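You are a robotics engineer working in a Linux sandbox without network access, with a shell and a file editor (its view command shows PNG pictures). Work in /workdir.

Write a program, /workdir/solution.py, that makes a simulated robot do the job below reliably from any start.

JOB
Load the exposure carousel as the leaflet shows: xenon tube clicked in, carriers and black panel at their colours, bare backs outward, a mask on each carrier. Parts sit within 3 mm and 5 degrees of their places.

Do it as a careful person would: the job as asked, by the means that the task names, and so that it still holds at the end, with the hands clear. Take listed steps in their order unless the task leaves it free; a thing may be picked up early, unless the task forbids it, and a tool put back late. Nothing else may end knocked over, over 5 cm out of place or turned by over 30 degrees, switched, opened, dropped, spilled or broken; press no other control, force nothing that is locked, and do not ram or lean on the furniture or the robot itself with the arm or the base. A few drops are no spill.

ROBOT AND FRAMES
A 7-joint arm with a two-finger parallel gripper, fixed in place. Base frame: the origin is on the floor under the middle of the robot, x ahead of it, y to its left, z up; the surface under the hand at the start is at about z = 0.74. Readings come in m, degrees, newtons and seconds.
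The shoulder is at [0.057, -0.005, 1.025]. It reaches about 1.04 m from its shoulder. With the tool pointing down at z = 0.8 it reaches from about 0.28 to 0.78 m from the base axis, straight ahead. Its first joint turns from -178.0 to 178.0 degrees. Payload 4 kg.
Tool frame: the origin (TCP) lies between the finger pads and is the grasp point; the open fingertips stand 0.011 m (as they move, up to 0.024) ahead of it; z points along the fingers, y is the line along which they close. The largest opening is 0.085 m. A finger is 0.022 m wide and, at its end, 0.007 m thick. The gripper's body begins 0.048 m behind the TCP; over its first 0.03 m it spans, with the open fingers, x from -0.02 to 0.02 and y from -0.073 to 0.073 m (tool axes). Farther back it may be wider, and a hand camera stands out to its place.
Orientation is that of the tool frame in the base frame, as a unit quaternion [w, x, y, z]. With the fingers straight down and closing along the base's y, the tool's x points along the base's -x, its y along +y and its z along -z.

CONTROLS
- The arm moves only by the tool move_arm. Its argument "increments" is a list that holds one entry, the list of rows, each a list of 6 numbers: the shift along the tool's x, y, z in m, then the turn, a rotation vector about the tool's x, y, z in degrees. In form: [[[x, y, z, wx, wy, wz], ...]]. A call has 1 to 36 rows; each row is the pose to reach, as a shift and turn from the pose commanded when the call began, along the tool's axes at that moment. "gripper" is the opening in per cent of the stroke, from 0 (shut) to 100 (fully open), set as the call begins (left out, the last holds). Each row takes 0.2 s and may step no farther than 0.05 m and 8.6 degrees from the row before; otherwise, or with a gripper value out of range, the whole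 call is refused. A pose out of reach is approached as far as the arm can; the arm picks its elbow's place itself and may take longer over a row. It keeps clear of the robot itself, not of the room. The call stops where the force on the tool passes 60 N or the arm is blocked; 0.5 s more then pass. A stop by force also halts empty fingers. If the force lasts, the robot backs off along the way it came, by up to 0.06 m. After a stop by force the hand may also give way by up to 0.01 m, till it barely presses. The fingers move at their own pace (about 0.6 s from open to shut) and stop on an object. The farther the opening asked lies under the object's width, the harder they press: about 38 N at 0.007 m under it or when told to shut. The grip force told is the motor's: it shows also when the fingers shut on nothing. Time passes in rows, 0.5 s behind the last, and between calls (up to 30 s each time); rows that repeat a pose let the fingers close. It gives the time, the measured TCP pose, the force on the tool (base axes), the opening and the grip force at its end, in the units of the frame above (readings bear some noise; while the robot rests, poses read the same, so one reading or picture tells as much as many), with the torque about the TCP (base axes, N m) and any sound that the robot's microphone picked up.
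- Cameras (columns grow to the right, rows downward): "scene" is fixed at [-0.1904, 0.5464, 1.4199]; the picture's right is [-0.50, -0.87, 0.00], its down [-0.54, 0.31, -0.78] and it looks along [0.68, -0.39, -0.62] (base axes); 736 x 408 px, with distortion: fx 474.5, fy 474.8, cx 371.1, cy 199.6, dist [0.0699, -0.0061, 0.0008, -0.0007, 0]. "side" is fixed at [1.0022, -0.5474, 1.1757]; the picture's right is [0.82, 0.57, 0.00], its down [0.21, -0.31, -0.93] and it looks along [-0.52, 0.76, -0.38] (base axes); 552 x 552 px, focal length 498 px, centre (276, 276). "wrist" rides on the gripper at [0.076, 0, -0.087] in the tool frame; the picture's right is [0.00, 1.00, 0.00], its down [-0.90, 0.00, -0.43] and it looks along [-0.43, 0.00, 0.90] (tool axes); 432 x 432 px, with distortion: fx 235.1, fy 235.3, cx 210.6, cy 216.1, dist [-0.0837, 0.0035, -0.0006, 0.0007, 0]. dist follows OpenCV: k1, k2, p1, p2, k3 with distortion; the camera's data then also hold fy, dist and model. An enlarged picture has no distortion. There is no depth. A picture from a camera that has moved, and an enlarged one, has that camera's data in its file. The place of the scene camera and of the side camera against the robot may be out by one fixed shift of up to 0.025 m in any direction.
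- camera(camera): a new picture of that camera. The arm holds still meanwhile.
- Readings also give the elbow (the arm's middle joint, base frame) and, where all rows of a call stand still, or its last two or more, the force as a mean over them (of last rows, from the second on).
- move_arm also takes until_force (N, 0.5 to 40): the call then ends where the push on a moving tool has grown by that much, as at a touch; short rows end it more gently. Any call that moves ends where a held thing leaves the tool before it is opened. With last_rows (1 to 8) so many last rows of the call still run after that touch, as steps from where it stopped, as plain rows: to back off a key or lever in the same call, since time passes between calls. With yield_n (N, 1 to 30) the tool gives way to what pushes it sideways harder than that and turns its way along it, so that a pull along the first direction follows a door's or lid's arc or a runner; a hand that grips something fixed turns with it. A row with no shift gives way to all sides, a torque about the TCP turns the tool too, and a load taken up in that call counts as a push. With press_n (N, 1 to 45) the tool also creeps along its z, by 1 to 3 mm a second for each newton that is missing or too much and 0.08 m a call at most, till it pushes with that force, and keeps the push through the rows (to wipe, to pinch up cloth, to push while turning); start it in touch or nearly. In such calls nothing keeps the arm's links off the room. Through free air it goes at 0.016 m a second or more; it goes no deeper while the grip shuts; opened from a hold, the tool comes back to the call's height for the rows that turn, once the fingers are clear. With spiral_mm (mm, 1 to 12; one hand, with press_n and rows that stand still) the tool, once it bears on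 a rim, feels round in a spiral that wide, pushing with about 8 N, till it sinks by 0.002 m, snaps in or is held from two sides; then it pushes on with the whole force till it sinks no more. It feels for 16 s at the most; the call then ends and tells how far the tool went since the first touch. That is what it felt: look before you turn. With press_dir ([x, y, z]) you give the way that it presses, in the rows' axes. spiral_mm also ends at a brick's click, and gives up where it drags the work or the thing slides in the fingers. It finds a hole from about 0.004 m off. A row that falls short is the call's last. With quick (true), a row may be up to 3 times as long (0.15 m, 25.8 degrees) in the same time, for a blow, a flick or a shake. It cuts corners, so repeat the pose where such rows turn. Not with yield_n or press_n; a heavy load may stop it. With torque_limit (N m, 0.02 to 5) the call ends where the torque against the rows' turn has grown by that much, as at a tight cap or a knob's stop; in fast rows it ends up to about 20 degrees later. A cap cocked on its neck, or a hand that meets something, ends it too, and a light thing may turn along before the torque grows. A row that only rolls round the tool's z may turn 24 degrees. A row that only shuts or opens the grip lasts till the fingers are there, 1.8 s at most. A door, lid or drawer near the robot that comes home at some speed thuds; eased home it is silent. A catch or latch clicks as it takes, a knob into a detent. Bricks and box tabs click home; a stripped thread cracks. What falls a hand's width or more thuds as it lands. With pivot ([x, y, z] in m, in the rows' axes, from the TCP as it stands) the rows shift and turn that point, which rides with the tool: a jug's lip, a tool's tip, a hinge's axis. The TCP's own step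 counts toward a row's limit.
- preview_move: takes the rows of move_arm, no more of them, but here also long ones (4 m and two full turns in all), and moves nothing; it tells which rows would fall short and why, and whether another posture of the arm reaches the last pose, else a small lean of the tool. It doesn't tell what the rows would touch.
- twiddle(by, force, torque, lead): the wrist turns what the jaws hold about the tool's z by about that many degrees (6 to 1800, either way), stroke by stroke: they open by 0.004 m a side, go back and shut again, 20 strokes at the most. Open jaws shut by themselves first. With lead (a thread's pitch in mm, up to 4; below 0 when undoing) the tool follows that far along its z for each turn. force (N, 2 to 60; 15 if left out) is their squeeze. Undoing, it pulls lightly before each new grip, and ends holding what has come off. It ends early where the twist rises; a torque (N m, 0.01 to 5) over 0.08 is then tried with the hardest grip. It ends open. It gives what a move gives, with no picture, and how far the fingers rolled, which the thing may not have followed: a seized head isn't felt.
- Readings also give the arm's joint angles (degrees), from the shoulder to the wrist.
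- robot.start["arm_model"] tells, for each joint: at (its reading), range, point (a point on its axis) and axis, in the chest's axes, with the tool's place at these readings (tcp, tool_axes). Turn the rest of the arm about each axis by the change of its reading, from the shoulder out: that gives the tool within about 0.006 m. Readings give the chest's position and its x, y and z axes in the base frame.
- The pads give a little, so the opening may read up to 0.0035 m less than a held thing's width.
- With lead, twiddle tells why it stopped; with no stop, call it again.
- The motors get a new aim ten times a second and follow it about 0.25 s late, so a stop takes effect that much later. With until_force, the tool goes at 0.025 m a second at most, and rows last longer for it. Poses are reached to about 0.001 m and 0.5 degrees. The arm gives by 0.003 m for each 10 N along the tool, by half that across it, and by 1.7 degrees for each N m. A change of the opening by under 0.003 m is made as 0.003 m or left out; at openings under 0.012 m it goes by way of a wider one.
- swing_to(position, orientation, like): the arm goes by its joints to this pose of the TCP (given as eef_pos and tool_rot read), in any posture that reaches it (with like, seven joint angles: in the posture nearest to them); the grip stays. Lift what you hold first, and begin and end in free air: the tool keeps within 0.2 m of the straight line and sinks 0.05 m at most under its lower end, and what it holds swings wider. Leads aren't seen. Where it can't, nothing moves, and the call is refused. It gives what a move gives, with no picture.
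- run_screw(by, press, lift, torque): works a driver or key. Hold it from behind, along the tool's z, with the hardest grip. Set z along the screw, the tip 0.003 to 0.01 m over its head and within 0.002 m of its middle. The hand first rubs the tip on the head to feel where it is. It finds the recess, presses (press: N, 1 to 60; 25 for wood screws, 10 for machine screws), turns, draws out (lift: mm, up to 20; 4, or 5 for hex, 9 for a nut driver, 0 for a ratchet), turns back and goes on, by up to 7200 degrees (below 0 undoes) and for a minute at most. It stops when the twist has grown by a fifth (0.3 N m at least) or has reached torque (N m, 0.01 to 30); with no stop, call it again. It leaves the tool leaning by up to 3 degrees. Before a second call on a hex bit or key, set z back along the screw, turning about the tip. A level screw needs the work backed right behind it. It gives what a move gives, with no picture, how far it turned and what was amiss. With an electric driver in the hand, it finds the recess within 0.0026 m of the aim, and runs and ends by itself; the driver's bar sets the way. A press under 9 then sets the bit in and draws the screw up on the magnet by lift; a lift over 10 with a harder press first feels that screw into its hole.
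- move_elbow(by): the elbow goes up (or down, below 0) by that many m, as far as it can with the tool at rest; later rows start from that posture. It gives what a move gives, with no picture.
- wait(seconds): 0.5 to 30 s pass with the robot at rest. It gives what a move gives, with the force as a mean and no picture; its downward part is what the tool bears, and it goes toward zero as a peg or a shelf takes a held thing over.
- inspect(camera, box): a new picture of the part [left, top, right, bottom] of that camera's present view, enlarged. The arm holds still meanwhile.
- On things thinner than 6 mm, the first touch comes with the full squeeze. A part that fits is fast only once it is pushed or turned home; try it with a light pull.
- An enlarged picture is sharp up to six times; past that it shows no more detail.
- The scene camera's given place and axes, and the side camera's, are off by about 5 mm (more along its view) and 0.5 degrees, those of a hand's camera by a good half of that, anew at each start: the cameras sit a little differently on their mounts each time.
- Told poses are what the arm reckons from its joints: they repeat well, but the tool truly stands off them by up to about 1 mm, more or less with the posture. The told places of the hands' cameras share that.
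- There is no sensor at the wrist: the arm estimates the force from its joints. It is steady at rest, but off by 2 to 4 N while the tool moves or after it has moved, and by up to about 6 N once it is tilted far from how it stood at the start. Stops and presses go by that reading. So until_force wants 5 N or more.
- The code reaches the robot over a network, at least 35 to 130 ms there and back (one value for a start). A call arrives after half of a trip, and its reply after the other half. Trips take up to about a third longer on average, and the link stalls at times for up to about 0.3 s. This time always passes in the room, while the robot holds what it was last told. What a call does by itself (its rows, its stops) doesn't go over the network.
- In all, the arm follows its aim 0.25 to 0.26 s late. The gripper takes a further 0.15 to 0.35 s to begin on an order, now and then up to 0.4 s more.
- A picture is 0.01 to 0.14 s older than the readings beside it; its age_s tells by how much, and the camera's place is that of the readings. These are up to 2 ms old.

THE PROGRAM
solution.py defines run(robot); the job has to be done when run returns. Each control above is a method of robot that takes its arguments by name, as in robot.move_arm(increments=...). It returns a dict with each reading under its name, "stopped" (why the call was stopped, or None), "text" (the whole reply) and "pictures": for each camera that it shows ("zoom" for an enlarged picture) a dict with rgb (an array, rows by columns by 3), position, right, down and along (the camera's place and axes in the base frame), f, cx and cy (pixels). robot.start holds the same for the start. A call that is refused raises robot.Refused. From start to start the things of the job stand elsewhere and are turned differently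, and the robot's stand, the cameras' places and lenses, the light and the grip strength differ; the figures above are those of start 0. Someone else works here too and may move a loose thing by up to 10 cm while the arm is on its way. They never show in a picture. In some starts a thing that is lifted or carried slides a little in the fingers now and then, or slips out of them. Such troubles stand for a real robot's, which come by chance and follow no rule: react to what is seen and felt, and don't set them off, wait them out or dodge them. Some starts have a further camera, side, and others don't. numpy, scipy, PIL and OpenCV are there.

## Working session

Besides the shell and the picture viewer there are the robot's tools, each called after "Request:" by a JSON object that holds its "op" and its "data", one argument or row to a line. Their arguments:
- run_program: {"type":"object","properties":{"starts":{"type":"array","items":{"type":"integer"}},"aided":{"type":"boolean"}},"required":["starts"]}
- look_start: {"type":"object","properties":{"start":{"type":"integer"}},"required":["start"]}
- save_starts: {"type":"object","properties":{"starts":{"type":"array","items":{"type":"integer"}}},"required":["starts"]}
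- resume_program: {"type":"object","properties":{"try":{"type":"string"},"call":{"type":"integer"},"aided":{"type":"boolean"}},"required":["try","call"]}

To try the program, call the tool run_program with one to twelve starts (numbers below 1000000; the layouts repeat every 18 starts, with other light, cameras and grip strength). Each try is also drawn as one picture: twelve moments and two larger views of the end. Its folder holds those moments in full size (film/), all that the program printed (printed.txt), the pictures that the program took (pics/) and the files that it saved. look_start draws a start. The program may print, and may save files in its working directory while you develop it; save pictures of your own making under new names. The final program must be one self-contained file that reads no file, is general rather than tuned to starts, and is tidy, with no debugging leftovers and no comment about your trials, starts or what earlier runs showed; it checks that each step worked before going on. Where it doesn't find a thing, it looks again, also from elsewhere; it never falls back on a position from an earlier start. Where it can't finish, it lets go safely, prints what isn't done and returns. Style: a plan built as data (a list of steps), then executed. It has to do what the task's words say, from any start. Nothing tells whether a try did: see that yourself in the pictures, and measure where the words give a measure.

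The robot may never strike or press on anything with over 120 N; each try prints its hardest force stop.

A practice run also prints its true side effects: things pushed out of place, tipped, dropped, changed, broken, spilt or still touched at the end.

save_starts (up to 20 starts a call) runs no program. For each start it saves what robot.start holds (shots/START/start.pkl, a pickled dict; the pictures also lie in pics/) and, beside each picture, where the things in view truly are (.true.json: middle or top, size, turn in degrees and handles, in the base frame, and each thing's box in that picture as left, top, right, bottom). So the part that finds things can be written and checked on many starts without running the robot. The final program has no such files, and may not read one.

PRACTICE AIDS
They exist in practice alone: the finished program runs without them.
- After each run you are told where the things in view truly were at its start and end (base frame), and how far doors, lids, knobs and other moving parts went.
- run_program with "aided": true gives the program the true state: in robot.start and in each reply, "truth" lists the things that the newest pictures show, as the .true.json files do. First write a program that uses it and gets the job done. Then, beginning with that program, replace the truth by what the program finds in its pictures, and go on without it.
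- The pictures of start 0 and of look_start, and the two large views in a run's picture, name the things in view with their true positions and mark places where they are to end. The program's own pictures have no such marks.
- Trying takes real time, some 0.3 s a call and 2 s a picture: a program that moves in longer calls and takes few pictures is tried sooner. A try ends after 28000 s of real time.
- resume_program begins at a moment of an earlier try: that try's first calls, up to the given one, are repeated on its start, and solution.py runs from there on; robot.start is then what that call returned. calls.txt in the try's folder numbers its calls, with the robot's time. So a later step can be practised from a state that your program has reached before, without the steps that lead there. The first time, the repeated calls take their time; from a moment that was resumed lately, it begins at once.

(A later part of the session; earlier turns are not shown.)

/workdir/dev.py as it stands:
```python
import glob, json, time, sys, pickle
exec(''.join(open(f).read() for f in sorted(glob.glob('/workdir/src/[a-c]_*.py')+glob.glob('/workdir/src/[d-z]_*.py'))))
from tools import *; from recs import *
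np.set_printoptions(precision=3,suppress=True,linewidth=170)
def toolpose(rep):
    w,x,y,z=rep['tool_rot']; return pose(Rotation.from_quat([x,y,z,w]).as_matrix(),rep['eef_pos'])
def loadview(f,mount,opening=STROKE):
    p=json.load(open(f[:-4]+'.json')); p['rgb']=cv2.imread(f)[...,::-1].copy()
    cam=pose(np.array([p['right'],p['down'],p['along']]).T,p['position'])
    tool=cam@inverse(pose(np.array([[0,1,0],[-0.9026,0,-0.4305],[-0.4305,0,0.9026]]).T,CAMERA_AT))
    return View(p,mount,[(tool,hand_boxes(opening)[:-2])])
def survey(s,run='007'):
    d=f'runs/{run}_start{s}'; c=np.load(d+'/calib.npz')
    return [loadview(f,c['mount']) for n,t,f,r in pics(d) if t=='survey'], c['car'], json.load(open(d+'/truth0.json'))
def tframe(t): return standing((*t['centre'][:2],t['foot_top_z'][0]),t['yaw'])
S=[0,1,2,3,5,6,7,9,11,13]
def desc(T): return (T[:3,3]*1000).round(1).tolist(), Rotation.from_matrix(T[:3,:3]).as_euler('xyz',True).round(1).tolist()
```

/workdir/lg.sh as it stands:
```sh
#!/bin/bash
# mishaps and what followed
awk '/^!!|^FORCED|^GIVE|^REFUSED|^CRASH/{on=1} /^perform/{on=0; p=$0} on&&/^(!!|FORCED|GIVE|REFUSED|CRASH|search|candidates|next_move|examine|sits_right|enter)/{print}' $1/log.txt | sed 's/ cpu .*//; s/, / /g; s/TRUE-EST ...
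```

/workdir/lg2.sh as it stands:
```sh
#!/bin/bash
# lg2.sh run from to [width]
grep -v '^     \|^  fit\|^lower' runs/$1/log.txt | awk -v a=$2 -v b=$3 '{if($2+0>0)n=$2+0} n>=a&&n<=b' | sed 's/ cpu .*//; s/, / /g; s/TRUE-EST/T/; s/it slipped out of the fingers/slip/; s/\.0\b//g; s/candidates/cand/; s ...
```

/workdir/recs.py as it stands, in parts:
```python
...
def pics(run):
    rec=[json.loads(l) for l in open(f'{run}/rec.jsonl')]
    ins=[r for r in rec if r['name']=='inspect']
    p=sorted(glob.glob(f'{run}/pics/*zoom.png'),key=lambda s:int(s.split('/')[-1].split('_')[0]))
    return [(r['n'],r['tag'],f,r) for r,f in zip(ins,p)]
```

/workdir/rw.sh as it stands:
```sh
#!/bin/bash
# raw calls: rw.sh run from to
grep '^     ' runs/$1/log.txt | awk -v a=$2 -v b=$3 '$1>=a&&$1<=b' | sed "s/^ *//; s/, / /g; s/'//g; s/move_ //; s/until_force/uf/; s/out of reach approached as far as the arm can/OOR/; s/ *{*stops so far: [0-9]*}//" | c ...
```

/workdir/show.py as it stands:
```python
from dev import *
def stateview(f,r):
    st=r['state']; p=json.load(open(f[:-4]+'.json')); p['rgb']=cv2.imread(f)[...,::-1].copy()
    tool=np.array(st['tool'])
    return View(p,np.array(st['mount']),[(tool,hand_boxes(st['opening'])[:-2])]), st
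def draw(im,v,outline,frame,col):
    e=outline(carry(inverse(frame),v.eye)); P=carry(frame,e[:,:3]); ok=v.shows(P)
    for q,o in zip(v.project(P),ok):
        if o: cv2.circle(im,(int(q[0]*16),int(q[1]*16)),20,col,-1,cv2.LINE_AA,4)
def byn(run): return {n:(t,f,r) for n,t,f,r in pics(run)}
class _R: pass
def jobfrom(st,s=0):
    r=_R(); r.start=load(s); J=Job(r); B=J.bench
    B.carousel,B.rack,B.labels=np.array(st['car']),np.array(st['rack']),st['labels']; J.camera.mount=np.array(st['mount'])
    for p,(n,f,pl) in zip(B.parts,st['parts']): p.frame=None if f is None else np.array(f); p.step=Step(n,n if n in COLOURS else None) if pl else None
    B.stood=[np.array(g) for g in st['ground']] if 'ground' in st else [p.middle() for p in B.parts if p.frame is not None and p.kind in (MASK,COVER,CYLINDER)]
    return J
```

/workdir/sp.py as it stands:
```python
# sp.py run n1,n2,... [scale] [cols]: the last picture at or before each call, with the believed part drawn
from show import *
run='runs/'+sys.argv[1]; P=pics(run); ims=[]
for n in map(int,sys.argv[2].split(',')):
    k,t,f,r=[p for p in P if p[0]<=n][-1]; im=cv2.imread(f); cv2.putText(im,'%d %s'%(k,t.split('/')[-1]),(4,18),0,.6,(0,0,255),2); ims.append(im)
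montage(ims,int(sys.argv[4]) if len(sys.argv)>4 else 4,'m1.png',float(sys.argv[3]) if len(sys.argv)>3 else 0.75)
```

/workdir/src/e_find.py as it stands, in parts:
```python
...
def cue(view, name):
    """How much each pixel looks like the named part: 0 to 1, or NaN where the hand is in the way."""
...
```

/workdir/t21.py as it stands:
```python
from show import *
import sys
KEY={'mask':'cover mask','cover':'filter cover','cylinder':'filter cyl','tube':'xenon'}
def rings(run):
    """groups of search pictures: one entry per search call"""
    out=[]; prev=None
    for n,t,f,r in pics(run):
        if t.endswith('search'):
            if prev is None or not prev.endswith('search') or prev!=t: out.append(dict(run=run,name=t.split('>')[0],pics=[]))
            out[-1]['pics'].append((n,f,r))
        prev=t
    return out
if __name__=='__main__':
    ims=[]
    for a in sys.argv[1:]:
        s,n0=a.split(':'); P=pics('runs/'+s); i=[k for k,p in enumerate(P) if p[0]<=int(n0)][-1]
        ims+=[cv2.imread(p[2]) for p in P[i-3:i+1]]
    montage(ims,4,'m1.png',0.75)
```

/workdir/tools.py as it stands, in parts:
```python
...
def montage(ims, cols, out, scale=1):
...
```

View /workdir/m2.png

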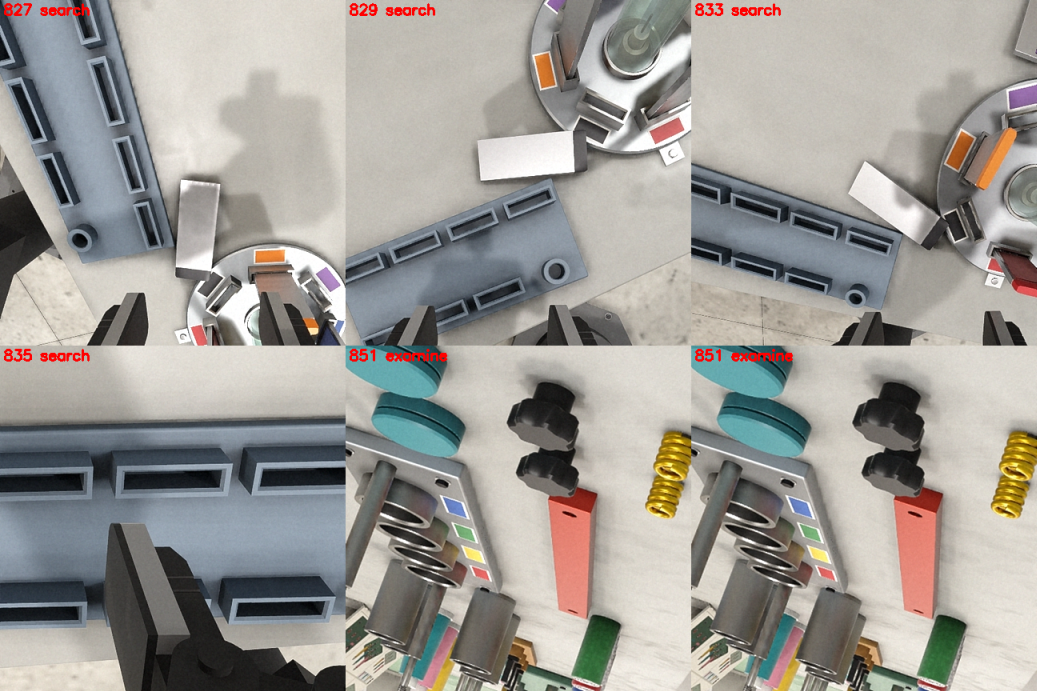

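View /workdir/m1.png

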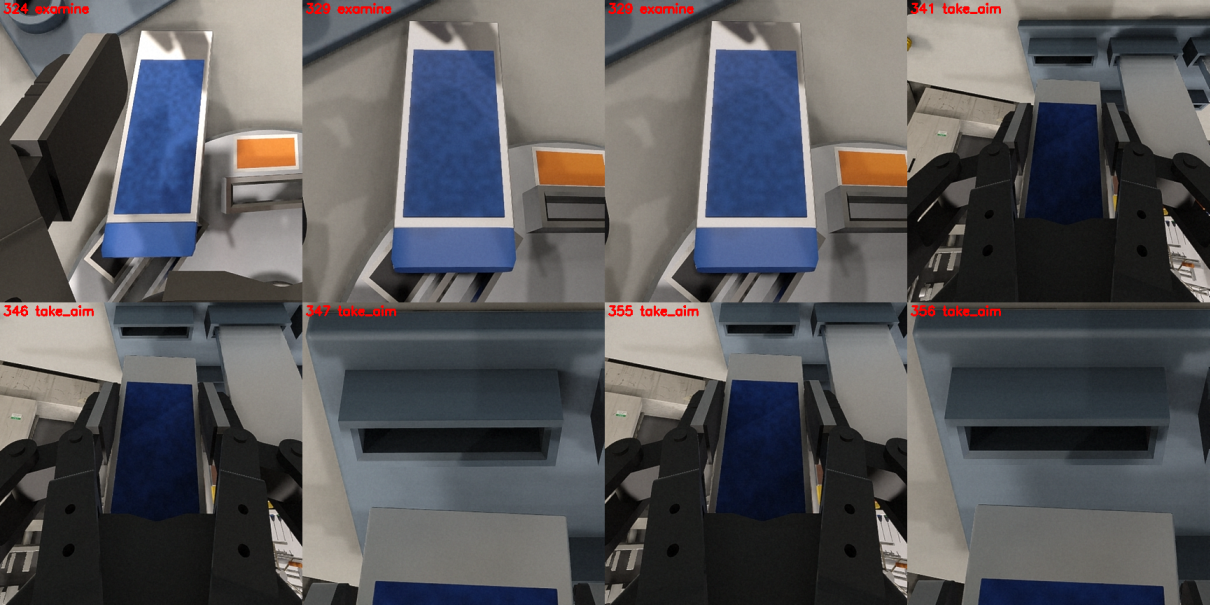

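```bash
cd /workdir && ./lg.sh runs/013_start14 175 | awk '/orange/||f{f=1} f' | grep -v "^cand" | head -50
```

```text
!! 1071 orange>orange/put slip
search 1088 -> orange ([515.9 549.5 750.9] [89.9 21.3 72.9]) T [-2.2 -0.9 -1.0] yaw 72.0/72.9 tilt 90/90
!! 1088 orange>orange/next_move no grip gets at the orange
!! 1165 green>green/examine it is not where it was seen
search 1183 -> green ([323.7 426.1 744.0] [90.0 -0.0 27.5]) T [-1.4 -0.9 -0.0] yaw 27.0/27.5 tilt 90/90
next_move 1183 -> green cost 19.7+28.2 spot 0.102 side -90 tilt 45 slant 45/45 open 0.061 rel 0.0 ('STAGE' ([223.1 648.6 750.0] [0.0 0.0 114.1])) from [323.7 426.1 744.0]
examine 1190 -> T [-1.1 1.1 0.2] yaw 27.0/26.4 tilt 90/90
enter 1212 -> False
enter 1221 -> False
enter 1225 -> False
enter 1230 -> False
enter 1241 -> False
enter 1247 -> False
enter 1255 -> False
enter 1260 -> False
enter 1268 -> False
enter 1276 -> False
!! 1277 green>green/put it does not go into its guide
enter 1285 -> False
enter 1296 -> False
CRASH Traceback (most recent call last):
```

```bash
cd /workdir && ./lg.sh runs/013_start8 160 | grep -v "^cand\|^enter" | grep -A3 "yellow\|purple" | grep -v "^--" | head -44; echo; ./lg.sh runs/013_start3 160 | grep -B6 -A6 "not at its seat"
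```

```text
!! 341 yellow>yellow/put slip
search 360 -> yellow ([259.7 386.1 751.8] [-20.9 1.6 -102.8]) T [0.8 0.3 0.1] yaw -103.0/-102.8 tilt 21/21
next_move 360 -> yellow cost 49.6+2.6 spot 0.102 side 90 tilt 0 slant 21/0 open 0.061 rel 0.0 final from [259.7 386.1 751.8]
examine 366 -> T [0.4 -0.2 0.2] yaw -103.0/-102.5 tilt 21/21
!! 370 yellow>yellow/pick something is in the way of the fingers
search 396 -> yellow ([259.4 386.8 750.6] [-19.5 0.8 -102.6]) T [1.2 0.4 0.8] yaw -104.0/-102.6 tilt 20/20
next_move 396 -> yellow cost 59.6+2.7 spot 0.102 side -90 tilt 30 slant 50/30 open 0.052 rel 0.0 final from [259.4 386.8 750.6]
examine 404 -> T [0.2 0.8 1.0] yaw -104.0/-104.1 tilt 20/20
!! 419 yellow>yellow/pick the fingers did not close on it
search 436 -> yellow ([253.7 382.6 750.0] [-0.0 -0.0 -106.2]) T [0.3 0.4 -0.0] yaw -105.0/-106.2 tilt 0/0
next_move 436 -> yellow cost 0.0+2.6 spot 0.102 side 90 tilt 0 slant 0/0 open 0.061 rel 0.0 final from [253.7 382.6 750.0]
examine 442 -> T [0.7 0.2 0.3] yaw -105.0/-105.5 tilt 0/0
!! 450 yellow>yellow/pick something is in the way of the fingers
search 467 -> yellow ([254.0 383.1 750.0] [0.0 0.0 -105.5]) T [-0.0 -0.1 -0.0] yaw -105.0/-105.5 tilt 0/0
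next_move 467 -> yellow cost 0.0+2.6 spot 0.102 side 90 tilt 0 slant 0/0 open 0.061 rel 0.0 final from [254.0 383.1 750.0]
examine 473 -> T [0.7 0.1 0.2] yaw -105.0/-105.5 tilt 0/0
!! 481 yellow>yellow/pick something is in the way of the fingers
search 498 -> yellow ([253.7 382.9 750.0] [-0.0 0.0 -105.7]) T [0.3 0.1 -0.0] yaw -105.0/-105.7 tilt 0/0
next_move 498 -> yellow cost 0.0+2.6 spot 0.102 side 90 tilt 0 slant 0/0 open 0.061 rel 0.0 final from [253.7 382.9 750.0]
examine 504 -> T [0.7 0.2 0.2] yaw -105.0/-105.5 tilt 0/0
!! 511 yellow>yellow/pick something is in the way of the fingers
search 529 -> yellow ([253.7 382.5 750.0] [-0.0 0.0 -105.2]) T [0.3 0.5 -0.0] yaw -105.0/-105.2 tilt 0/0
next_move 529 -> yellow cost 0.0+2.6 spot 0.102 side 90 tilt 0 slant 0/0 open 0.061 rel 0.0 final from [253.7 382.5 750.0]
examine 535 -> T [0.6 0.2 0.1] yaw -105.0/-105.5 tilt 0/0
!! 543 yellow>yellow/pick something is in the way of the fingers
!! 544 yellow>yellow the yellow did not get to its seat
!! 550 purple>purple/examine it is not where it was seen
search 568 -> purple ([292.1 398.8 750.0] [6.7 0.7 -68.1]) T [1.1 -0.6 0.4] yaw -70.0/-68.1 tilt 6/7
next_move 568 -> purple cost 2.7+2.6 spot 0.102 side 90 tilt 0 slant 7/0 open 0.052 rel 0.0 final from [292.1 398.8 750.0]
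examine 574 -> T [0.8 0.7 0.4] yaw -70.0/-70.8 tilt 6/7
sits_right 599 -> True T [1.4 0.8 0.0] yaw -19.0/-19.4 tilt 0/0
FORCED DROP [422.2 408.5 904.9]
```

```bash
cd /workdir && ./rw.sh 013_start8 366 371 150; ./rw.sh 013_start8 443 451 150; ./rw.sh 013_start14 1203 1226 150; ./lg2.sh 013_start14 1088 1166 170 | grep -v cand; python3 sp.py 013_start8 352,363,366,404,428,439,442,550 0.7 4; cp m1.png m2.png;  python3 sp.py 013_start14 1083,1086,1162,1165,1207,1208,1232,1233 0.7 4
```

```text
367 1 {gripper: 71.8} 470.3 [0.3202 0.3655 0.9094] [1.1 1.5 0.6] 0.0608 0.2 [43 34 1 90 -20 68 -45] 
368 1  471.0 [0.3126 0.3704 0.8949] [2.8 0.9 2.3] 0.0608 0.0 [44 35 1 91 -20 66 -45] 
369 8 {uf: 8} 472.6 [0.3097 0.372 0.8858] [0.9 -0.8 3.4] 0.0612 0.3 [44 35 0 93 -20 64 -44] {stopped: stopped in row 5: the force on the tool changed 
370 1  473.4 [0.3115 0.3699 0.8939] [1.6 1.4 -0.7] 0.0608 0.1 [44 35 1 92 -20 66 -45] 
371 2  474.3 [0.3121 0.3703 0.9289] [2.6 1.4 -0.5] 0.0608 0.1 [44 32 1 89 -19 71 -47] 
443 1 {gripper: 71.8} 575.2 [0.2524 0.3818 0.9087] [0.6 0.5 0.7] 0.0612 0.0 [71 25 11 102 -6 54 -73] 
444 1  576.0 [0.2524 0.3821 0.8944] [0.4 0.3 0.3] 0.0612 0.2 [71 26 11 103 -6 52 -73] 
445 1  576.8 [0.2536 0.3833 0.8958] [0.4 1.0 0.2] 0.0612 0.3 [71 26 11 103 -6 52 -73] 
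446 1  577.6 [0.2535 0.3833 0.8959] [0.4 1.0 0.2] 0.0612 0.1 [71 26 11 103 -6 52 -73] 
447 1  578.4 [0.2534 0.3821 0.8948] [-1.0 0.2 0.2] 0.0612 0.0 [71 26 11 103 -6 52 -73] 
448 1  579.1 [0.2535 0.3833 0.896] [-0.8 0.2 -1.9] 0.0612 0.2 [71 26 11 103 -6 52 -73] 
449 7 {uf: 8} 580.5 [0.2536 0.3832 0.8877] [-1.0 1.6 0.3] 0.0612 0.0 [71 27 11 104 -6 50 -73] {stopped: stopped in row 4: the force on the tool change
450 1  581.3 [0.2527 0.3825 0.8945] [0.5 0.8 -1.6] 0.0612 0.1 [71 26 11 104 -6 51 -73] 
451 2  582.3 [0.2523 0.3821 0.9296] [1.2 -1.1 -1.5] 0.0612 0.0 [71 23 11 101 -5 57 -74] 
1205 4 {uf: 8} 1652.5 [0.2005 0.6418 0.8856] [1.0 -2.2 1.5] 0.0448 41.0 [110 50 26 82 35 41 -96] {stops so far: 2 the hardest at 60 N}
1206 2 {uf: 8} 1653.5 [0.2009 0.6419 0.8807] [0.9 -2.4 1.9] 0.0448 41.4 [110 50 26 82 35 40 -97] {stops so far: 2 the hardest at 60 N}
1207 1  1654.3 [0.1995 0.6422 0.8805] [1.6 -2.5 1.5] 0.0448 41.1 [110 51 26 82 35 41 -97] {stops so far: 2 the hardest at 60 N}
1208 1  1655.1 [0.2012 0.6415 0.8801] [1.4 -2.0 1.4] 0.0448 40.8 [110 50 26 82 35 40 -97] {stops so far: 2 the hardest at 60 N}
1209 1  1655.8 [0.1997 0.6423 0.8805] [1.8 -2.4 1.7] 0.0448 40.7 [110 51 26 82 35 40 -97] {stops so far: 2 the hardest at 60 N}
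1210 1  1656.6 [0.1999 0.6423 0.8806] [1.8 -2.5 1.7] 0.0448 40.8 [110 51 26 82 35 40 -97] {stops so far: 2 the hardest at 60 N}
1211 11 {uf: 7} 1658.2 [0.2003 0.6431 0.8792] [0.3 -2.0 2.6] 0.0448 41.2 [110 51 26 82 35 41 -97] {stopped: stopped in row 5: the force on the tool ch
1212 1  1659.0 [0.2003 0.641 0.88] [-0.1 -0.5 2.0] 0.0448 40.8 [111 50 27 82 35 40 -98] {stops so far: 2 the hardest at 60 N}
1213 1  1659.8 [0.2041 0.6388 0.9013] [-0.2 -1.0 1.3] 0.0448 41.3 [110 48 26 82 35 42 -96] {stops so far: 2 the hardest at 60 N}
1216 4 {uf: 8} 1661.8 [0.2004 0.6411 0.8857] [-0.8 -2.0 2.2] 0.0448 41.0 [110 50 26 82 35 40 -97] {stops so far: 2 the hardest at 60 N}
1217 2 {uf: 8} 1662.8 [0.1995 0.6415 0.8805] [-0.2 -1.3 1.8] 0.0448 40.9 [111 50 27 82 35 40 -97] {stops so far: 2 the hardest at 60 N}
1218 1  1663.6 [0.201 0.6416 0.88] [-0.8 -1.4 1.9] 0.0448 40.8 [110 50 27 82 35 40 -97] {stops so far: 2 the hardest at 60 N}
1219 1  1664.3 [0.2009 0.6416 0.88] [-0.8 -1.6 1.9] 0.0448 41.2 [110 50 27 82 35 40 -97] {stops so far: 2 the hardest at 60 N}
1220 11 {uf: 7} 1666.0 [0.2008 0.6419 0.8792] [-0.5 -1.2 2.7] 0.0448 41.1 [110 51 27 82 35 40 -97] {stopped: stopped in row 5: the force on the tool c
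1221 1  1666.7 [0.2007 0.642 0.8797] [-0.3 -1.1 1.8] 0.0448 41.5 [110 50 27 82 35 40 -97] {stops so far: 2 the hardest at 60 N}
1222 2 {uf: 8} 1667.7 [0.1988 0.6413 0.8853] [0.6 -0.5 0.8] 0.0448 41.1 [111 50 26 82 35 41 -97] {stops so far: 2 the hardest at 60 N}
1223 2 {uf: 8} 1668.7 [0.1995 0.6411 0.8805] [0.8 -0.2 2.9] 0.0448 41.5 [111 50 27 82 35 40 -97] {stops so far: 2 the hardest at 60 N}
1224 11 {uf: 7} 1670.2 [0.1991 0.6412 0.8792] [0.9 0.0 3.4] 0.0448 40.4 [111 51 27 82 35 40 -97] {stopped: stopped in row 5: the force on the tool cha
1225 1  1671.0 [0.2 0.6416 0.8798] [0.3 -0.5 2.1] 0.0448 41.0 [111 50 27 82 35 40 -97] {stops so far: 2 the hardest at 60 N}
1226 2 {uf: 8} 1672.0 [0.2023 0.6428 0.8859] [1.4 0.3 1.4] 0.0448 41.6 [110 50 26 82 35 40 -96] {stops so far: 2 the hardest at 60 N}
search 1088 -> orange ([515.9 549.5 750.9] [89.9 21.3 72.9]) T [-2.2 -0.9 -1] yaw 72/72.9 tilt 90/90
!! 1088 orange>orange/mv no grip gets at the orange
perform 1088 ===== green to the green slot
search 1104 -> green ([401.3 584.8 787.4] [111.6 -2.5 24.6]) T [-0.4 2.6 -21.4] yaw 23/24.6 tilt 90/112
mv 1104 -> green cost 18+124.8 spot 0.102 side 90 tilt 135 slant 24/45 open 0.061 rel 0 ('STAGE' ([379.5 378.1 744] [90 0 30])) from [401.3 584.8 787.4]
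examine 1110 -> T [4.8 -2.3 -21.3] yaw 23/26.5 tilt 90/112
enter 1129 -> False
enter 1135 -> False
enter 1138 -> False
enter 1141 -> False
enter 1147 -> False
enter 1150 -> False
enter 1155 -> True
mv 1157 -> green cost 19.7+28.2 spot 0.102 side -90 tilt 45 slant 45/45 open 0.061 rel 0 ('STAGE' ([223.1 648.6 750] [0 0 114.1])) from [379.5 378.1 744]
!! 1165 green>green/examine it is not where it was seen
```

View /workdir/m2.png

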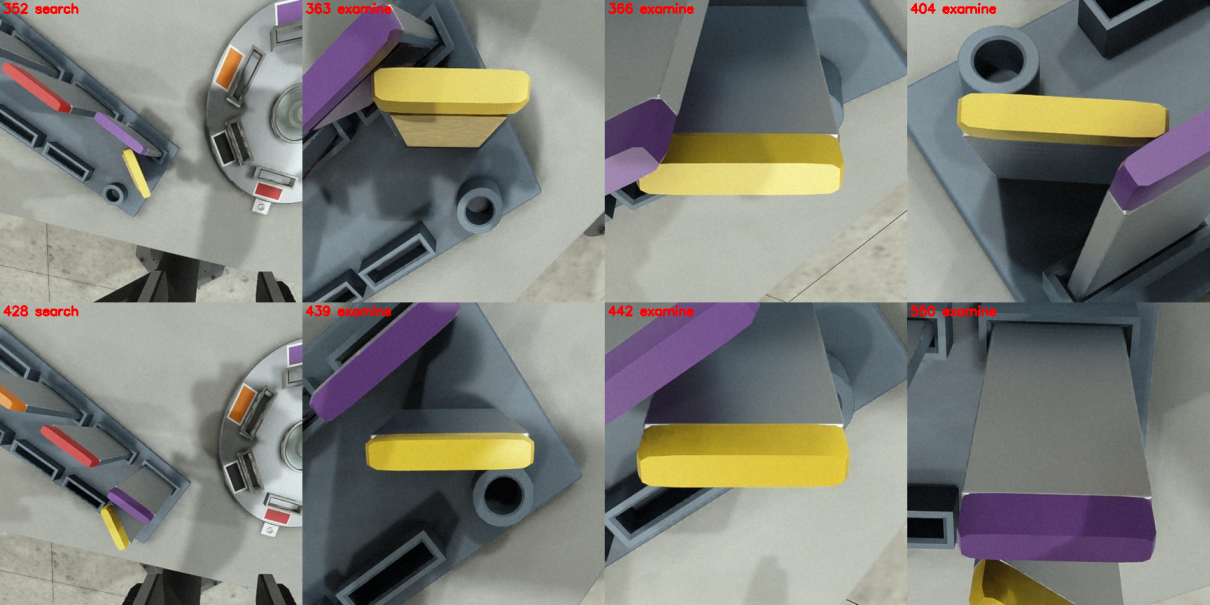

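View /workdir/m1.png

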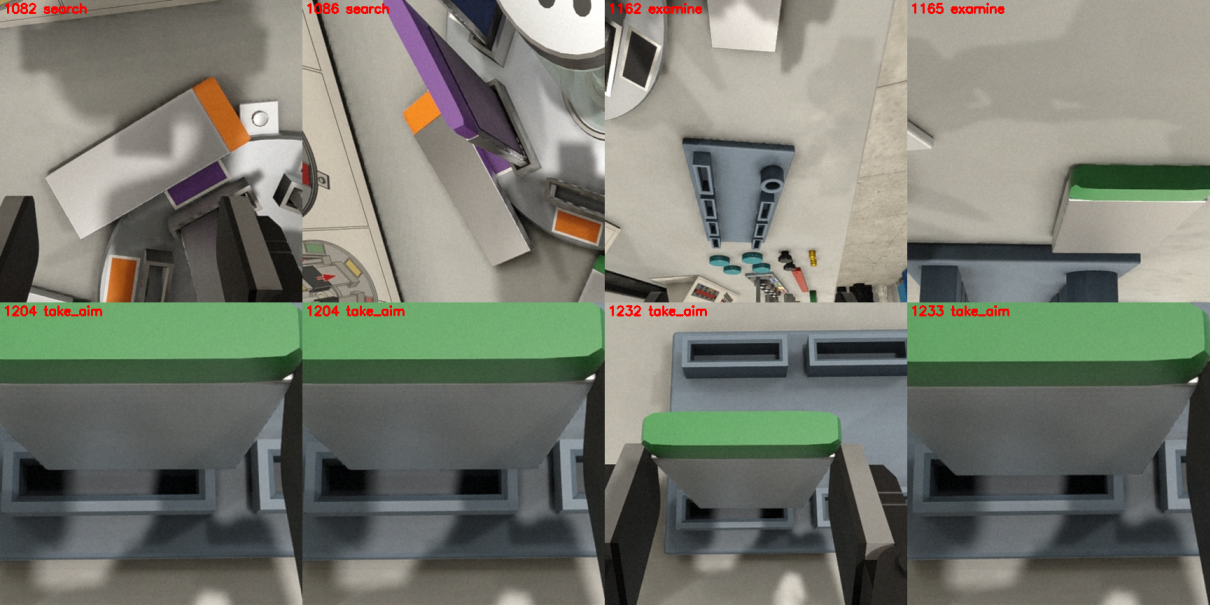

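```bash
cd /workdir && grep -n "60 N" runs/013_start14/log.txt | grep stopped | head -3 | cut -c1-260; ./lg2.sh 013_start14 880 1072 150 | grep -v "^cand\|^enter" | tail -24; awk '/^next_move 1183/{f=1} f' runs/013_start14/log.txt | grep -v "^    " | head -24 | cut -c1-150; ./rw.sh 013_start14 1191 1203 140
```

```text
371:     348 move_ 1  489.2 [0.4469, 0.5106, 0.7938] [-0.5, -0.9, 3.1] 0.052 0.1 [45, 53, 7, 79, -45, 46, -77] {'stopped': 'stopped in row 1: the force on the tool passed its limit at ', 'stops so far': '1, the hardest at 60 N'}
390:     370 move_ 6  534.0 [0.4403, 0.5015, 0.8007] [-1.8, 2.3, 2.6] 0.0848 0.0 [42, 53, 6, 79, -47, 50, -74] {'stopped': 'stopped in row 6: the force on the tool passed its limit at ', 'stops so far': '2, the hardest at 60 N'}
405:     381 move_ 2 {'until_force': 8} 554.5 [0.4494, 0.4955, 0.78] [-1.3, -1.6, 1.1] 0.0608 0.0 [49, 54, 11, 78, -39, 47, -83] {'stopped': 'stopped in row 2: the force on the tool changed by as much a', 'stops so far': '2, the hardest at 60 N'}
!! 917 black>black/put it does not go into its guide
!! 994 black>black/put_back/put it does not go into its guide
search 1017 -> black ([483.5 597.8 740] [-0 0 -66.4]) T [-1.5 -0.8 -0] yaw -67/-66.4 tilt 0/0
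mv 1017 -> black cost 1.5+4.6 spot 0.102 side 90 tilt 15 slant 15/15 open 0.061 rel 0 final from [483.5 597.8 740]
examine 1023 -> T [-0.6 -0.1 -0] yaw -67/-66.8 tilt 0/0
sits_right 1049 -> True T [-1.4 -1 0] yaw 84/83.5 tilt 0/0
perform 1049 ===== orange to the orange slot
mv 1049 -> orange cost 0.3+2.7 spot 0.102 side 90 tilt 0 slant 0/0 open 0.061 rel 0 final from [323.1 620.9 750]
examine 1055 -> T [-1.2 -0.6 0.2] yaw -66/-65.5 tilt 0/0
FORCED DROP [468.5 505 904.9]
!! 1071 orange>orange/put slip
next_move 1183 -> green cost 19.7+28.2 spot 0.102 side -90 tilt 45 slant 45/45 open 0.061 rel 0.0 ('STAGE', ([223.1, 648.6, 750.0], [0.0, 0.0, 114.1])
  fit 1187 examine 0.0 [0.0, 0.0, 0.0] [0.0, 0.0, 0.0]
  fit 1190 examine 0.54 [-0.1, -0.2, 1.6] [-0.0, -1.1, -0.0]
  fit 1190 examine 0.51 [-0.1, 0.0, -0.2] [0.0, 0.0, 0.0]
examine 1190 -> TRUE-EST [-1.1, 1.1, 0.2] yaw 27.0/26.4 tilt 90/90 cpu 0.1
  fit 1204 measure_hold 0.66 [-0.2, -0.9, 0.0] [-0.3, 0.0, 0.3]
  fit 1204 measure_hold 0.66 [-0.2, -0.9, 0.1] [-0.3, 0.0, 0.3]
  fit 1204 measure_hold 0.33 [-0.1, -0.6, 6.3] [-0.2, -0.1, 0.2]
  fit 1204 measure_hold 0.67 [-0.3, -0.9, 0.1] [-0.3, 0.1, 0.3]
  fit 1204 measure_hold 0.44 [-0.4, 3.5, 6.3] [3.4, -0.0, 0.2]
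  fit 1204 measure_hold 0.54 [-0.0, 6.2, 0.4] [3.0, -0.1, 0.4]
  fit 1204 take_aim 0.62 [-3.1, -2.6, 0.0] [0.0, 0.0, 0.0]
lower 1211 -> 0.0187 cpu 0.0
enter 1212 -> False cpu 0.0
  fit 1215 measure_hold 0.67 [-0.0, 0.3, 0.0] [0.1, 0.1, -0.0]
  fit 1215 measure_hold 0.68 [-0.2, 0.2, -0.6] [0.1, 0.2, -0.1]
  fit 1215 measure_hold 0.38 [-0.5, -0.4, 5.2] [-0.1, 0.2, -0.1]
  fit 1215 measure_hold 0.69 [-0.5, -0.1, -3.0] [0.2, 0.1, -0.0]
  fit 1215 measure_hold 0.43 [0.1, 5.3, 8.9] [3.8, -0.1, 0.3]
  fit 1215 measure_hold 0.69 [-0.4, -0.0, -2.8] [0.2, 0.1, -0.0]
  fit 1215 take_aim 0.6 [-3.0, -2.6, 0.0] [0.0, 0.0, 0.0]
lower 1220 -> 0.0187 cpu 0.0
enter 1221 -> False cpu 0.0
lower 1224 -> 0.0188 cpu 0.0
1191 1 {gripper: 71.8} 1633.2 [0.3866 0.3061 0.7893] [-2.2 2.2 2.7] 0.0608 0.1 [15 50 1 108 -59 55 -28] {stops so far: 2 the hardest at 60 N
1192 1  1634.0 [0.3781 0.3162 0.7751] [-0.5 0.3 4.3] 0.0608 0.0 [16 51 0 109 -62 52 -25] {stops so far: 2 the hardest at 60 N}
1193 3 {uf: 8} 1635.2 [0.3737 0.3258 0.7643] [-1.1 -0.3 3.6] 0.0608 0.1 [17 52 -1 109 -64 50 -24] {stops so far: 2 the hardest at 60 N}
1194 1 {gripper: 43.5} 1637.1 [0.3738 0.3257 0.7644] [-1.5 0.0 2.6] 0.0448 41.0 [17 52 -1 109 -64 50 -24] {stops so far: 2 the hardest at 60
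1195 2  1638.0 [0.3738 0.3257 0.7644] [-1.6 -0.1 2.8] 0.0448 40.8 [17 52 -1 109 -64 50 -24] {stops so far: 2 the hardest at 60 N}
1196 10  1640.7 [0.3736 0.3258 0.9041] [-0.7 -0.8 1.6] 0.0448 41.0 [19 34 2 108 -54 62 -43] {stops so far: 2 the hardest at 60 N}
1197 6  1642.7 [0.3482 0.415 0.9036] [-2.0 0.3 1.4] 0.0448 40.6 [50 34 8 90 -26 60 -74] {stops so far: 2 the hardest at 60 N}
1198 5  1644.3 [0.361 0.4925 0.9027] [-0.8 -0.2 0.8] 0.0448 40.7 [62 43 11 69 -12 69 -78] {stops so far: 2 the hardest at 60 N}
1199 1  1645.0 [0.3611 0.493 0.9019] [-0.5 -0.4 1.0] 0.0448 41.0 [62 43 11 70 -12 69 -78] {stops so far: 2 the hardest at 60 N}
1200 11  1647.8 [0.2603 0.6647 0.9015] [-1.4 -0.2 -0.4] 0.0448 40.9 [90 54 16 53 12 65 -74] {stops so far: 2 the hardest at 60 N}
1201 4  1649.8 [0.2044 0.6397 0.902] [0.6 -0.7 0.1] 0.0448 41.4 [110 48 26 82 35 42 -95] {stops so far: 2 the hardest at 60 N}
1202 1  1650.5 [0.2046 0.6398 0.9016] [0.5 -0.7 0.0] 0.0448 40.7 [110 48 26 82 35 42 -95] {stops so far: 2 the hardest at 60 N}
```

```bash
cd /workdir && ./lg2.sh 013_start14 318 400 170 | grep -v "^enter" | head -24; ./rw.sh 013_start14 340 349 130;  ./rw.sh 013_start14 367 371 130; ./lg2.sh 013_start14 835 920 170 | grep -v "^enter\|^cand" | head; awk '/^next_move 8[3-9][0-9]/{f=1} f' runs/013_start14/log.txt | grep "fit\|lower" | head -12 | cut -c1-150; python3 sp.py 013_start14 337,341,345,366,369,866,867,875 0.7 4
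```

```text
!! 321 green>green/pick something is in the way of the fingers
cand 330 -> 4 [(0.77 [425 538 744] 89) (0.76 [426 538 744] 89) (0.76 [426 538 744] 89)]
cand 338 -> 6 [(0.77 [426 538 744] 90) (0.77 [426 538 744] 89) (0.77 [426 538 744] 89)]
search 338 -> green ([403.3 594.1 744] [90 -0 22.5]) T [-1.3 -1.6 -0] yaw 23/22.5 tilt 90/90
mv 338 -> green cost 67.9+86 spot 0.08 side -90 tilt 60 slant 30/30 open 0.052 rel 0 ('STAGE' ([350 407.6 744] [90 0 30])) from [403.3 594.1 744]
examine 344 -> T [-1.8 -0.1 0.1] yaw 23/23.1 tilt 90/90
!! 348 green>green/pick something is in the way of the fingers
cand 357 -> 4 [(0.72 [425 538 744] 89) (0.72 [425 538 744] 89) (0.71 [425 538 744] 90)]
cand 365 -> 6 [(0.73 [425 538 744] 89) (0.73 [425 538 744] 89) (0.73 [425 538 744] 89)]
search 365 -> green ([402.8 593.9 744] [90 -0 22.7]) T [-1 -1.6 -0] yaw 23/22.7 tilt 90/90
mv 365 -> green cost 68.1+86 spot 0.08 side -90 tilt 60 slant 30/30 open 0.052 rel 0 ('STAGE' ([350 407.6 744] [90 0 30])) from [402.8 593.9 744]
!! 370 green>green/examine the arm did not get down to its place
mv 371 -> green cost 59.3+85.6 spot 0.102 side -90 tilt 68 slant 23/23 open 0.061 rel 0 ('STAGE' ([350 407.6 744] [90 0 30])) from [403.2 592.5 744]
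examine 377 -> T [-1.5 -0.3 0.2] yaw 23/23.5 tilt 90/90
!! 382 green>green/pick something is in the way of the fingers
!! 383 green>green the green did not get to its seat
perform 383 ===== yellow to the yellow slot
mv 383 -> yellow cost 3.5+0 spot 0.102 side 90 tilt 0 slant 0/0 open 0.052 rel 0 final from [250.1 588.3 750]
examine 389 -> T [-0.6 -0.1 0.3] yaw -66/-66.1 tilt 0/0
340 8  481.5 [0.4055 0.5956 0.931] [0.2 -1.4 1.9] 0.0848 0.1 [52 48 9 62 -39 63 -98] 
342 3  482.8 [0.4436 0.4965 0.9301] [-1.4 -0.3 0.5] 0.0848 0.1 [43 43 9 74 -42 63 -84] 
343 6  484.6 [0.4466 0.4977 0.7977] [3.1 1.3 6.6] 0.0848 0.0 [42 53 6 80 -46 48 -74] 
345 1 {gripper: 61.2} 485.9 [0.4466 0.4977 0.7971] [0.3 0.0 10.7] 0.052 0.0 [42 53 6 80 -46 48 -75] 
346 1  486.7 [0.4498 0.5043 0.7932] [-1.8 -6.4 24.3] 0.052 0.1 [45 53 7 80 -45 45 -76] 
347 3 {uf: 8} 488.1 [0.448 0.511 0.7906] [-0.6 1.3 1.6] 0.052 0.2 [46 52 8 80 -45 43 -78] {stopped: stopped in row 3: the force on
348 1  489.2 [0.4469 0.5106 0.7938] [-0.5 -0.9 3.1] 0.052 0.1 [45 53 7 79 -45 46 -77] {stopped: stopped in row 1: the force on the
349 6  490.9 [0.4465 0.5094 0.9306] [-1.8 -0.2 2.0] 0.052 0.0 [46 43 11 72 -39 61 -88] {stops so far: 1 the hardest at 60 N}
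367 8  530.7 [0.4004 0.5968 0.9311] [-0.5 -0.9 1.3] 0.0848 0.0 [53 48 10 63 -40 63 -97] {stops so far: 1 the hardest at 60 N}
369 3  532.0 [0.4423 0.4991 0.9306] [-1.2 0.9 2.5] 0.0848 0.0 [44 43 10 73 -42 64 -84] {stops so far: 1 the hardest at 60 N}
370 6  534.0 [0.4403 0.5015 0.8007] [-1.8 2.3 2.6] 0.0848 0.0 [42 53 6 79 -47 50 -74] {stopped: stopped in row 6: the force on the
371 6  535.8 [0.4411 0.5002 0.9314] [-1.5 -1.1 0.0] 0.0848 0.0 [44 43 10 73 -41 64 -85] {stops so far: 2 the hardest at 60 N}
!! 917 black>black/put it does not go into its guide
```

View /workdir/m1.png

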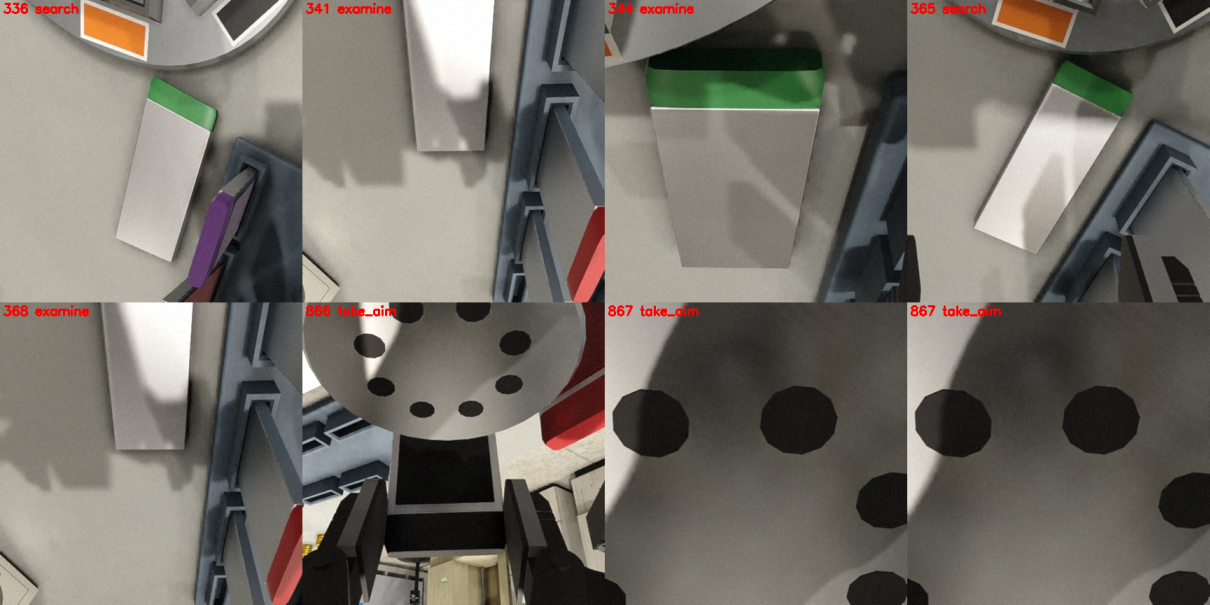

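```bash
cd /workdir && cp -r src old/src_ctx7 && cat t24.py t25.py recs.py | head -90
```

```text
from t21 import *
def cases(pat):
    for run in sorted(glob.glob(pat)):
        for g in rings(run):
            P=g['pics']; name=g['name']
            if len(P)<8: continue
            st=P[0][2]['state']; known=[carry(np.array(q[1]),(0,0,KINDS[q[0]].height/2)) for q in st['parts'] if q[0]==name and q[1] is not None]
            T=[x for n,f,r in P[:8] for x in (r['truth'] or []) if x['name'].startswith(KEY.get(name,name)) and all(length(np.array(x['centre'])-k)>0.012 for k in known)]
            yield run,name,P,st,(T[-1] if T else None)
if __name__=='__main__':
  which=sys.argv[1].split(','); sel=sys.argv[3].split(',') if len(sys.argv)>3 else None
  for run,name,P,st,t in cases(sys.argv[2]):
    if not(name in which or 'carrier' in which and name in COLOURS) or sel and str(P[0][0]) not in sel: continue
    t0=time.time(); J=jobfrom(st); B=J.bench; k=KINDS[name]; part=B.lost(name)[0]
    V=[stateview(f,r)[0] for n,f,r in P[:8]]; spot=np.mean([v.eye for v in V[:4]],axis=0); spot[2]=TABLE_Z
    step=Step(name,name if k is CARRIER else None,mouth=SLOT_TOP); mid=lambda f:carry(f,k.height/2*UP)
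    C=J.candidates(part,V[:4],seek_fallen(Evidence(V[:4],name,B.floor),k,spot,0.18)+(B.niches(part,step) if k is not MASK else []))
    near=[f for s,f in C if length(f[:3,3]-C[0][1][:3,3])<0.07]
    C2=J.candidates(part,V[4:]+V[:4:2],near*2)
    def d(C):
        C=distinct([f for s,f in C],np.array([s for s,f in C]),k.box[0]*(0,1,1),0.012)
        return ' '.join('%.0f(d%.0f t%.0f)'%(100*s,1000*length(mid(f)-t['centre']) if t else -1,angle_between(f[:3,2],UP)) for s,f in C[:2])
    print(run[5:8],run[14:],P[0][0],name[:3],'T%s'%(t and t['tilt']),d(C),'|',d(C2),'%.0fs'%(time.time()-t0),flush=True)
# cache found poses of recorded falls
from falls import *
import t24
out=[]
if sys.argv[1]=='a':
  F=falls(sorted(glob.glob('runs/010_*')))
  for i,f in enumerate(F):
    t=f['true']
    if not t or t['centre'][2]<.7: continue
    V=[stateview(fn,r)[0] for n,fn,r in f['g']]; k=KINDS[f['name']]
    if sum(v.shows(np.array([t['centre']]),20)[0] for v in V)<2: continue
    J=jobfrom(f['state']); B=J.bench; part=[p for p in B.parts if p.name==f['name'] and p.frame is None][0]
    C=J.candidates(part,V,seek_fallen(Evidence(V,f['name'],B.floor),k,f['spot'],0.18))
    C=[(s,c) for s,c in C if length(carry(c,(0,0,k.height/2))-t['centre'])<0.008]
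    if C: out.append(dict(tag='010_%s_%d'%(f['run'][14:],i),s=int(f['run'][14:]),st=f['state'],name=f['name'],frame=C[0][1],score=C[0][0],tilt=t['tilt']))
else:
  for run,name,P,st,t in t24.cases('runs/012_*'):
    if P[0][0]>880 and name!='orange': continue
    J=jobfrom(st); B=J.bench; k=KINDS[name]; part=B.lost(name)[0]
    V=[stateview(f,r)[0] for n,f,r in P[:8]]; spot=np.mean([v.eye for v in V[:4]],axis=0); spot[2]=TABLE_Z
    step=Step(name,name if k is CARRIER else None,mouth=SLOT_TOP)
    C=J.candidates(part,V[:4],seek_fallen(Evidence(V[:4],name,B.floor),k,spot,0.18)+(B.niches(part,step) if k is not MASK else []))
    C=J.candidates(part,V[4:]+V[:4:2],[f for s,f in C if length(f[:3,3]-C[0][1][:3,3])<0.07]*2)
    if C[0][0]>0.5: out.append(dict(tag='012_%s_%d'%(run[14:],P[0][0]),s=int(run[14:]),st=st,name=name,frame=C[0][1],score=C[0][0],tilt=t and t['tilt']))
pickle.dump(out,open('falls_%s.pkl'%sys.argv[1],'wb')); print(len(out))
import json, glob, numpy as np, cv2
def pics(run):
    rec=[json.loads(l) for l in open(f'{run}/rec.jsonl')]
    ins=[r for r in rec if r['name']=='inspect']
    p=sorted(glob.glob(f'{run}/pics/*zoom.png'),key=lambda s:int(s.split('/')[-1].split('_')[0]))
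    return [(r['n'],r['tag'],f,r) for r,f in zip(ins,p)]
```

```bash
cd /workdir && cat t21.py | head -30; cat > t31.py <<'E'
from show import *
ims=[]
for run,ns in (('013_start12',(827,829,831,833)),('013_start10',(619,621,624,627))):
    P=pics('runs/'+run)
    for n in ns:
        k,t,f,r=[p for p in P if p[0]<=n][-1]; v,st=stateview(f,r)
        c=np.nan_to_num(cue(v,'black')[1:-1,1:-1]); im=cv2.imread(f)//2; im[...,2]+=(127*c).astype(np.uint8); im[...,1]+=(127*c).astype(np.uint8); ims.append(im)
montage(ims,4,'m1.png',0.75)
E
python3 t31.py
```

```text
from show import *
import sys
KEY={'mask':'cover mask','cover':'filter cover','cylinder':'filter cyl','tube':'xenon'}
def rings(run):
    """groups of search pictures: one entry per search call"""
    out=[]; prev=None
    for n,t,f,r in pics(run):
        if t.endswith('search'):
            if prev is None or not prev.endswith('search') or prev!=t: out.append(dict(run=run,name=t.split('>')[0],pics=[]))
            out[-1]['pics'].append((n,f,r))
        prev=t
    return out
if __name__=='__main__':
    ims=[]
    for a in sys.argv[1:]:
        s,n0=a.split(':'); P=pics('runs/'+s); i=[k for k,p in enumerate(P) if p[0]<=int(n0)][-1]
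        ims+=[cv2.imread(p[2]) for p in P[i-3:i+1]]
    montage(ims,4,'m1.png',0.75)
```

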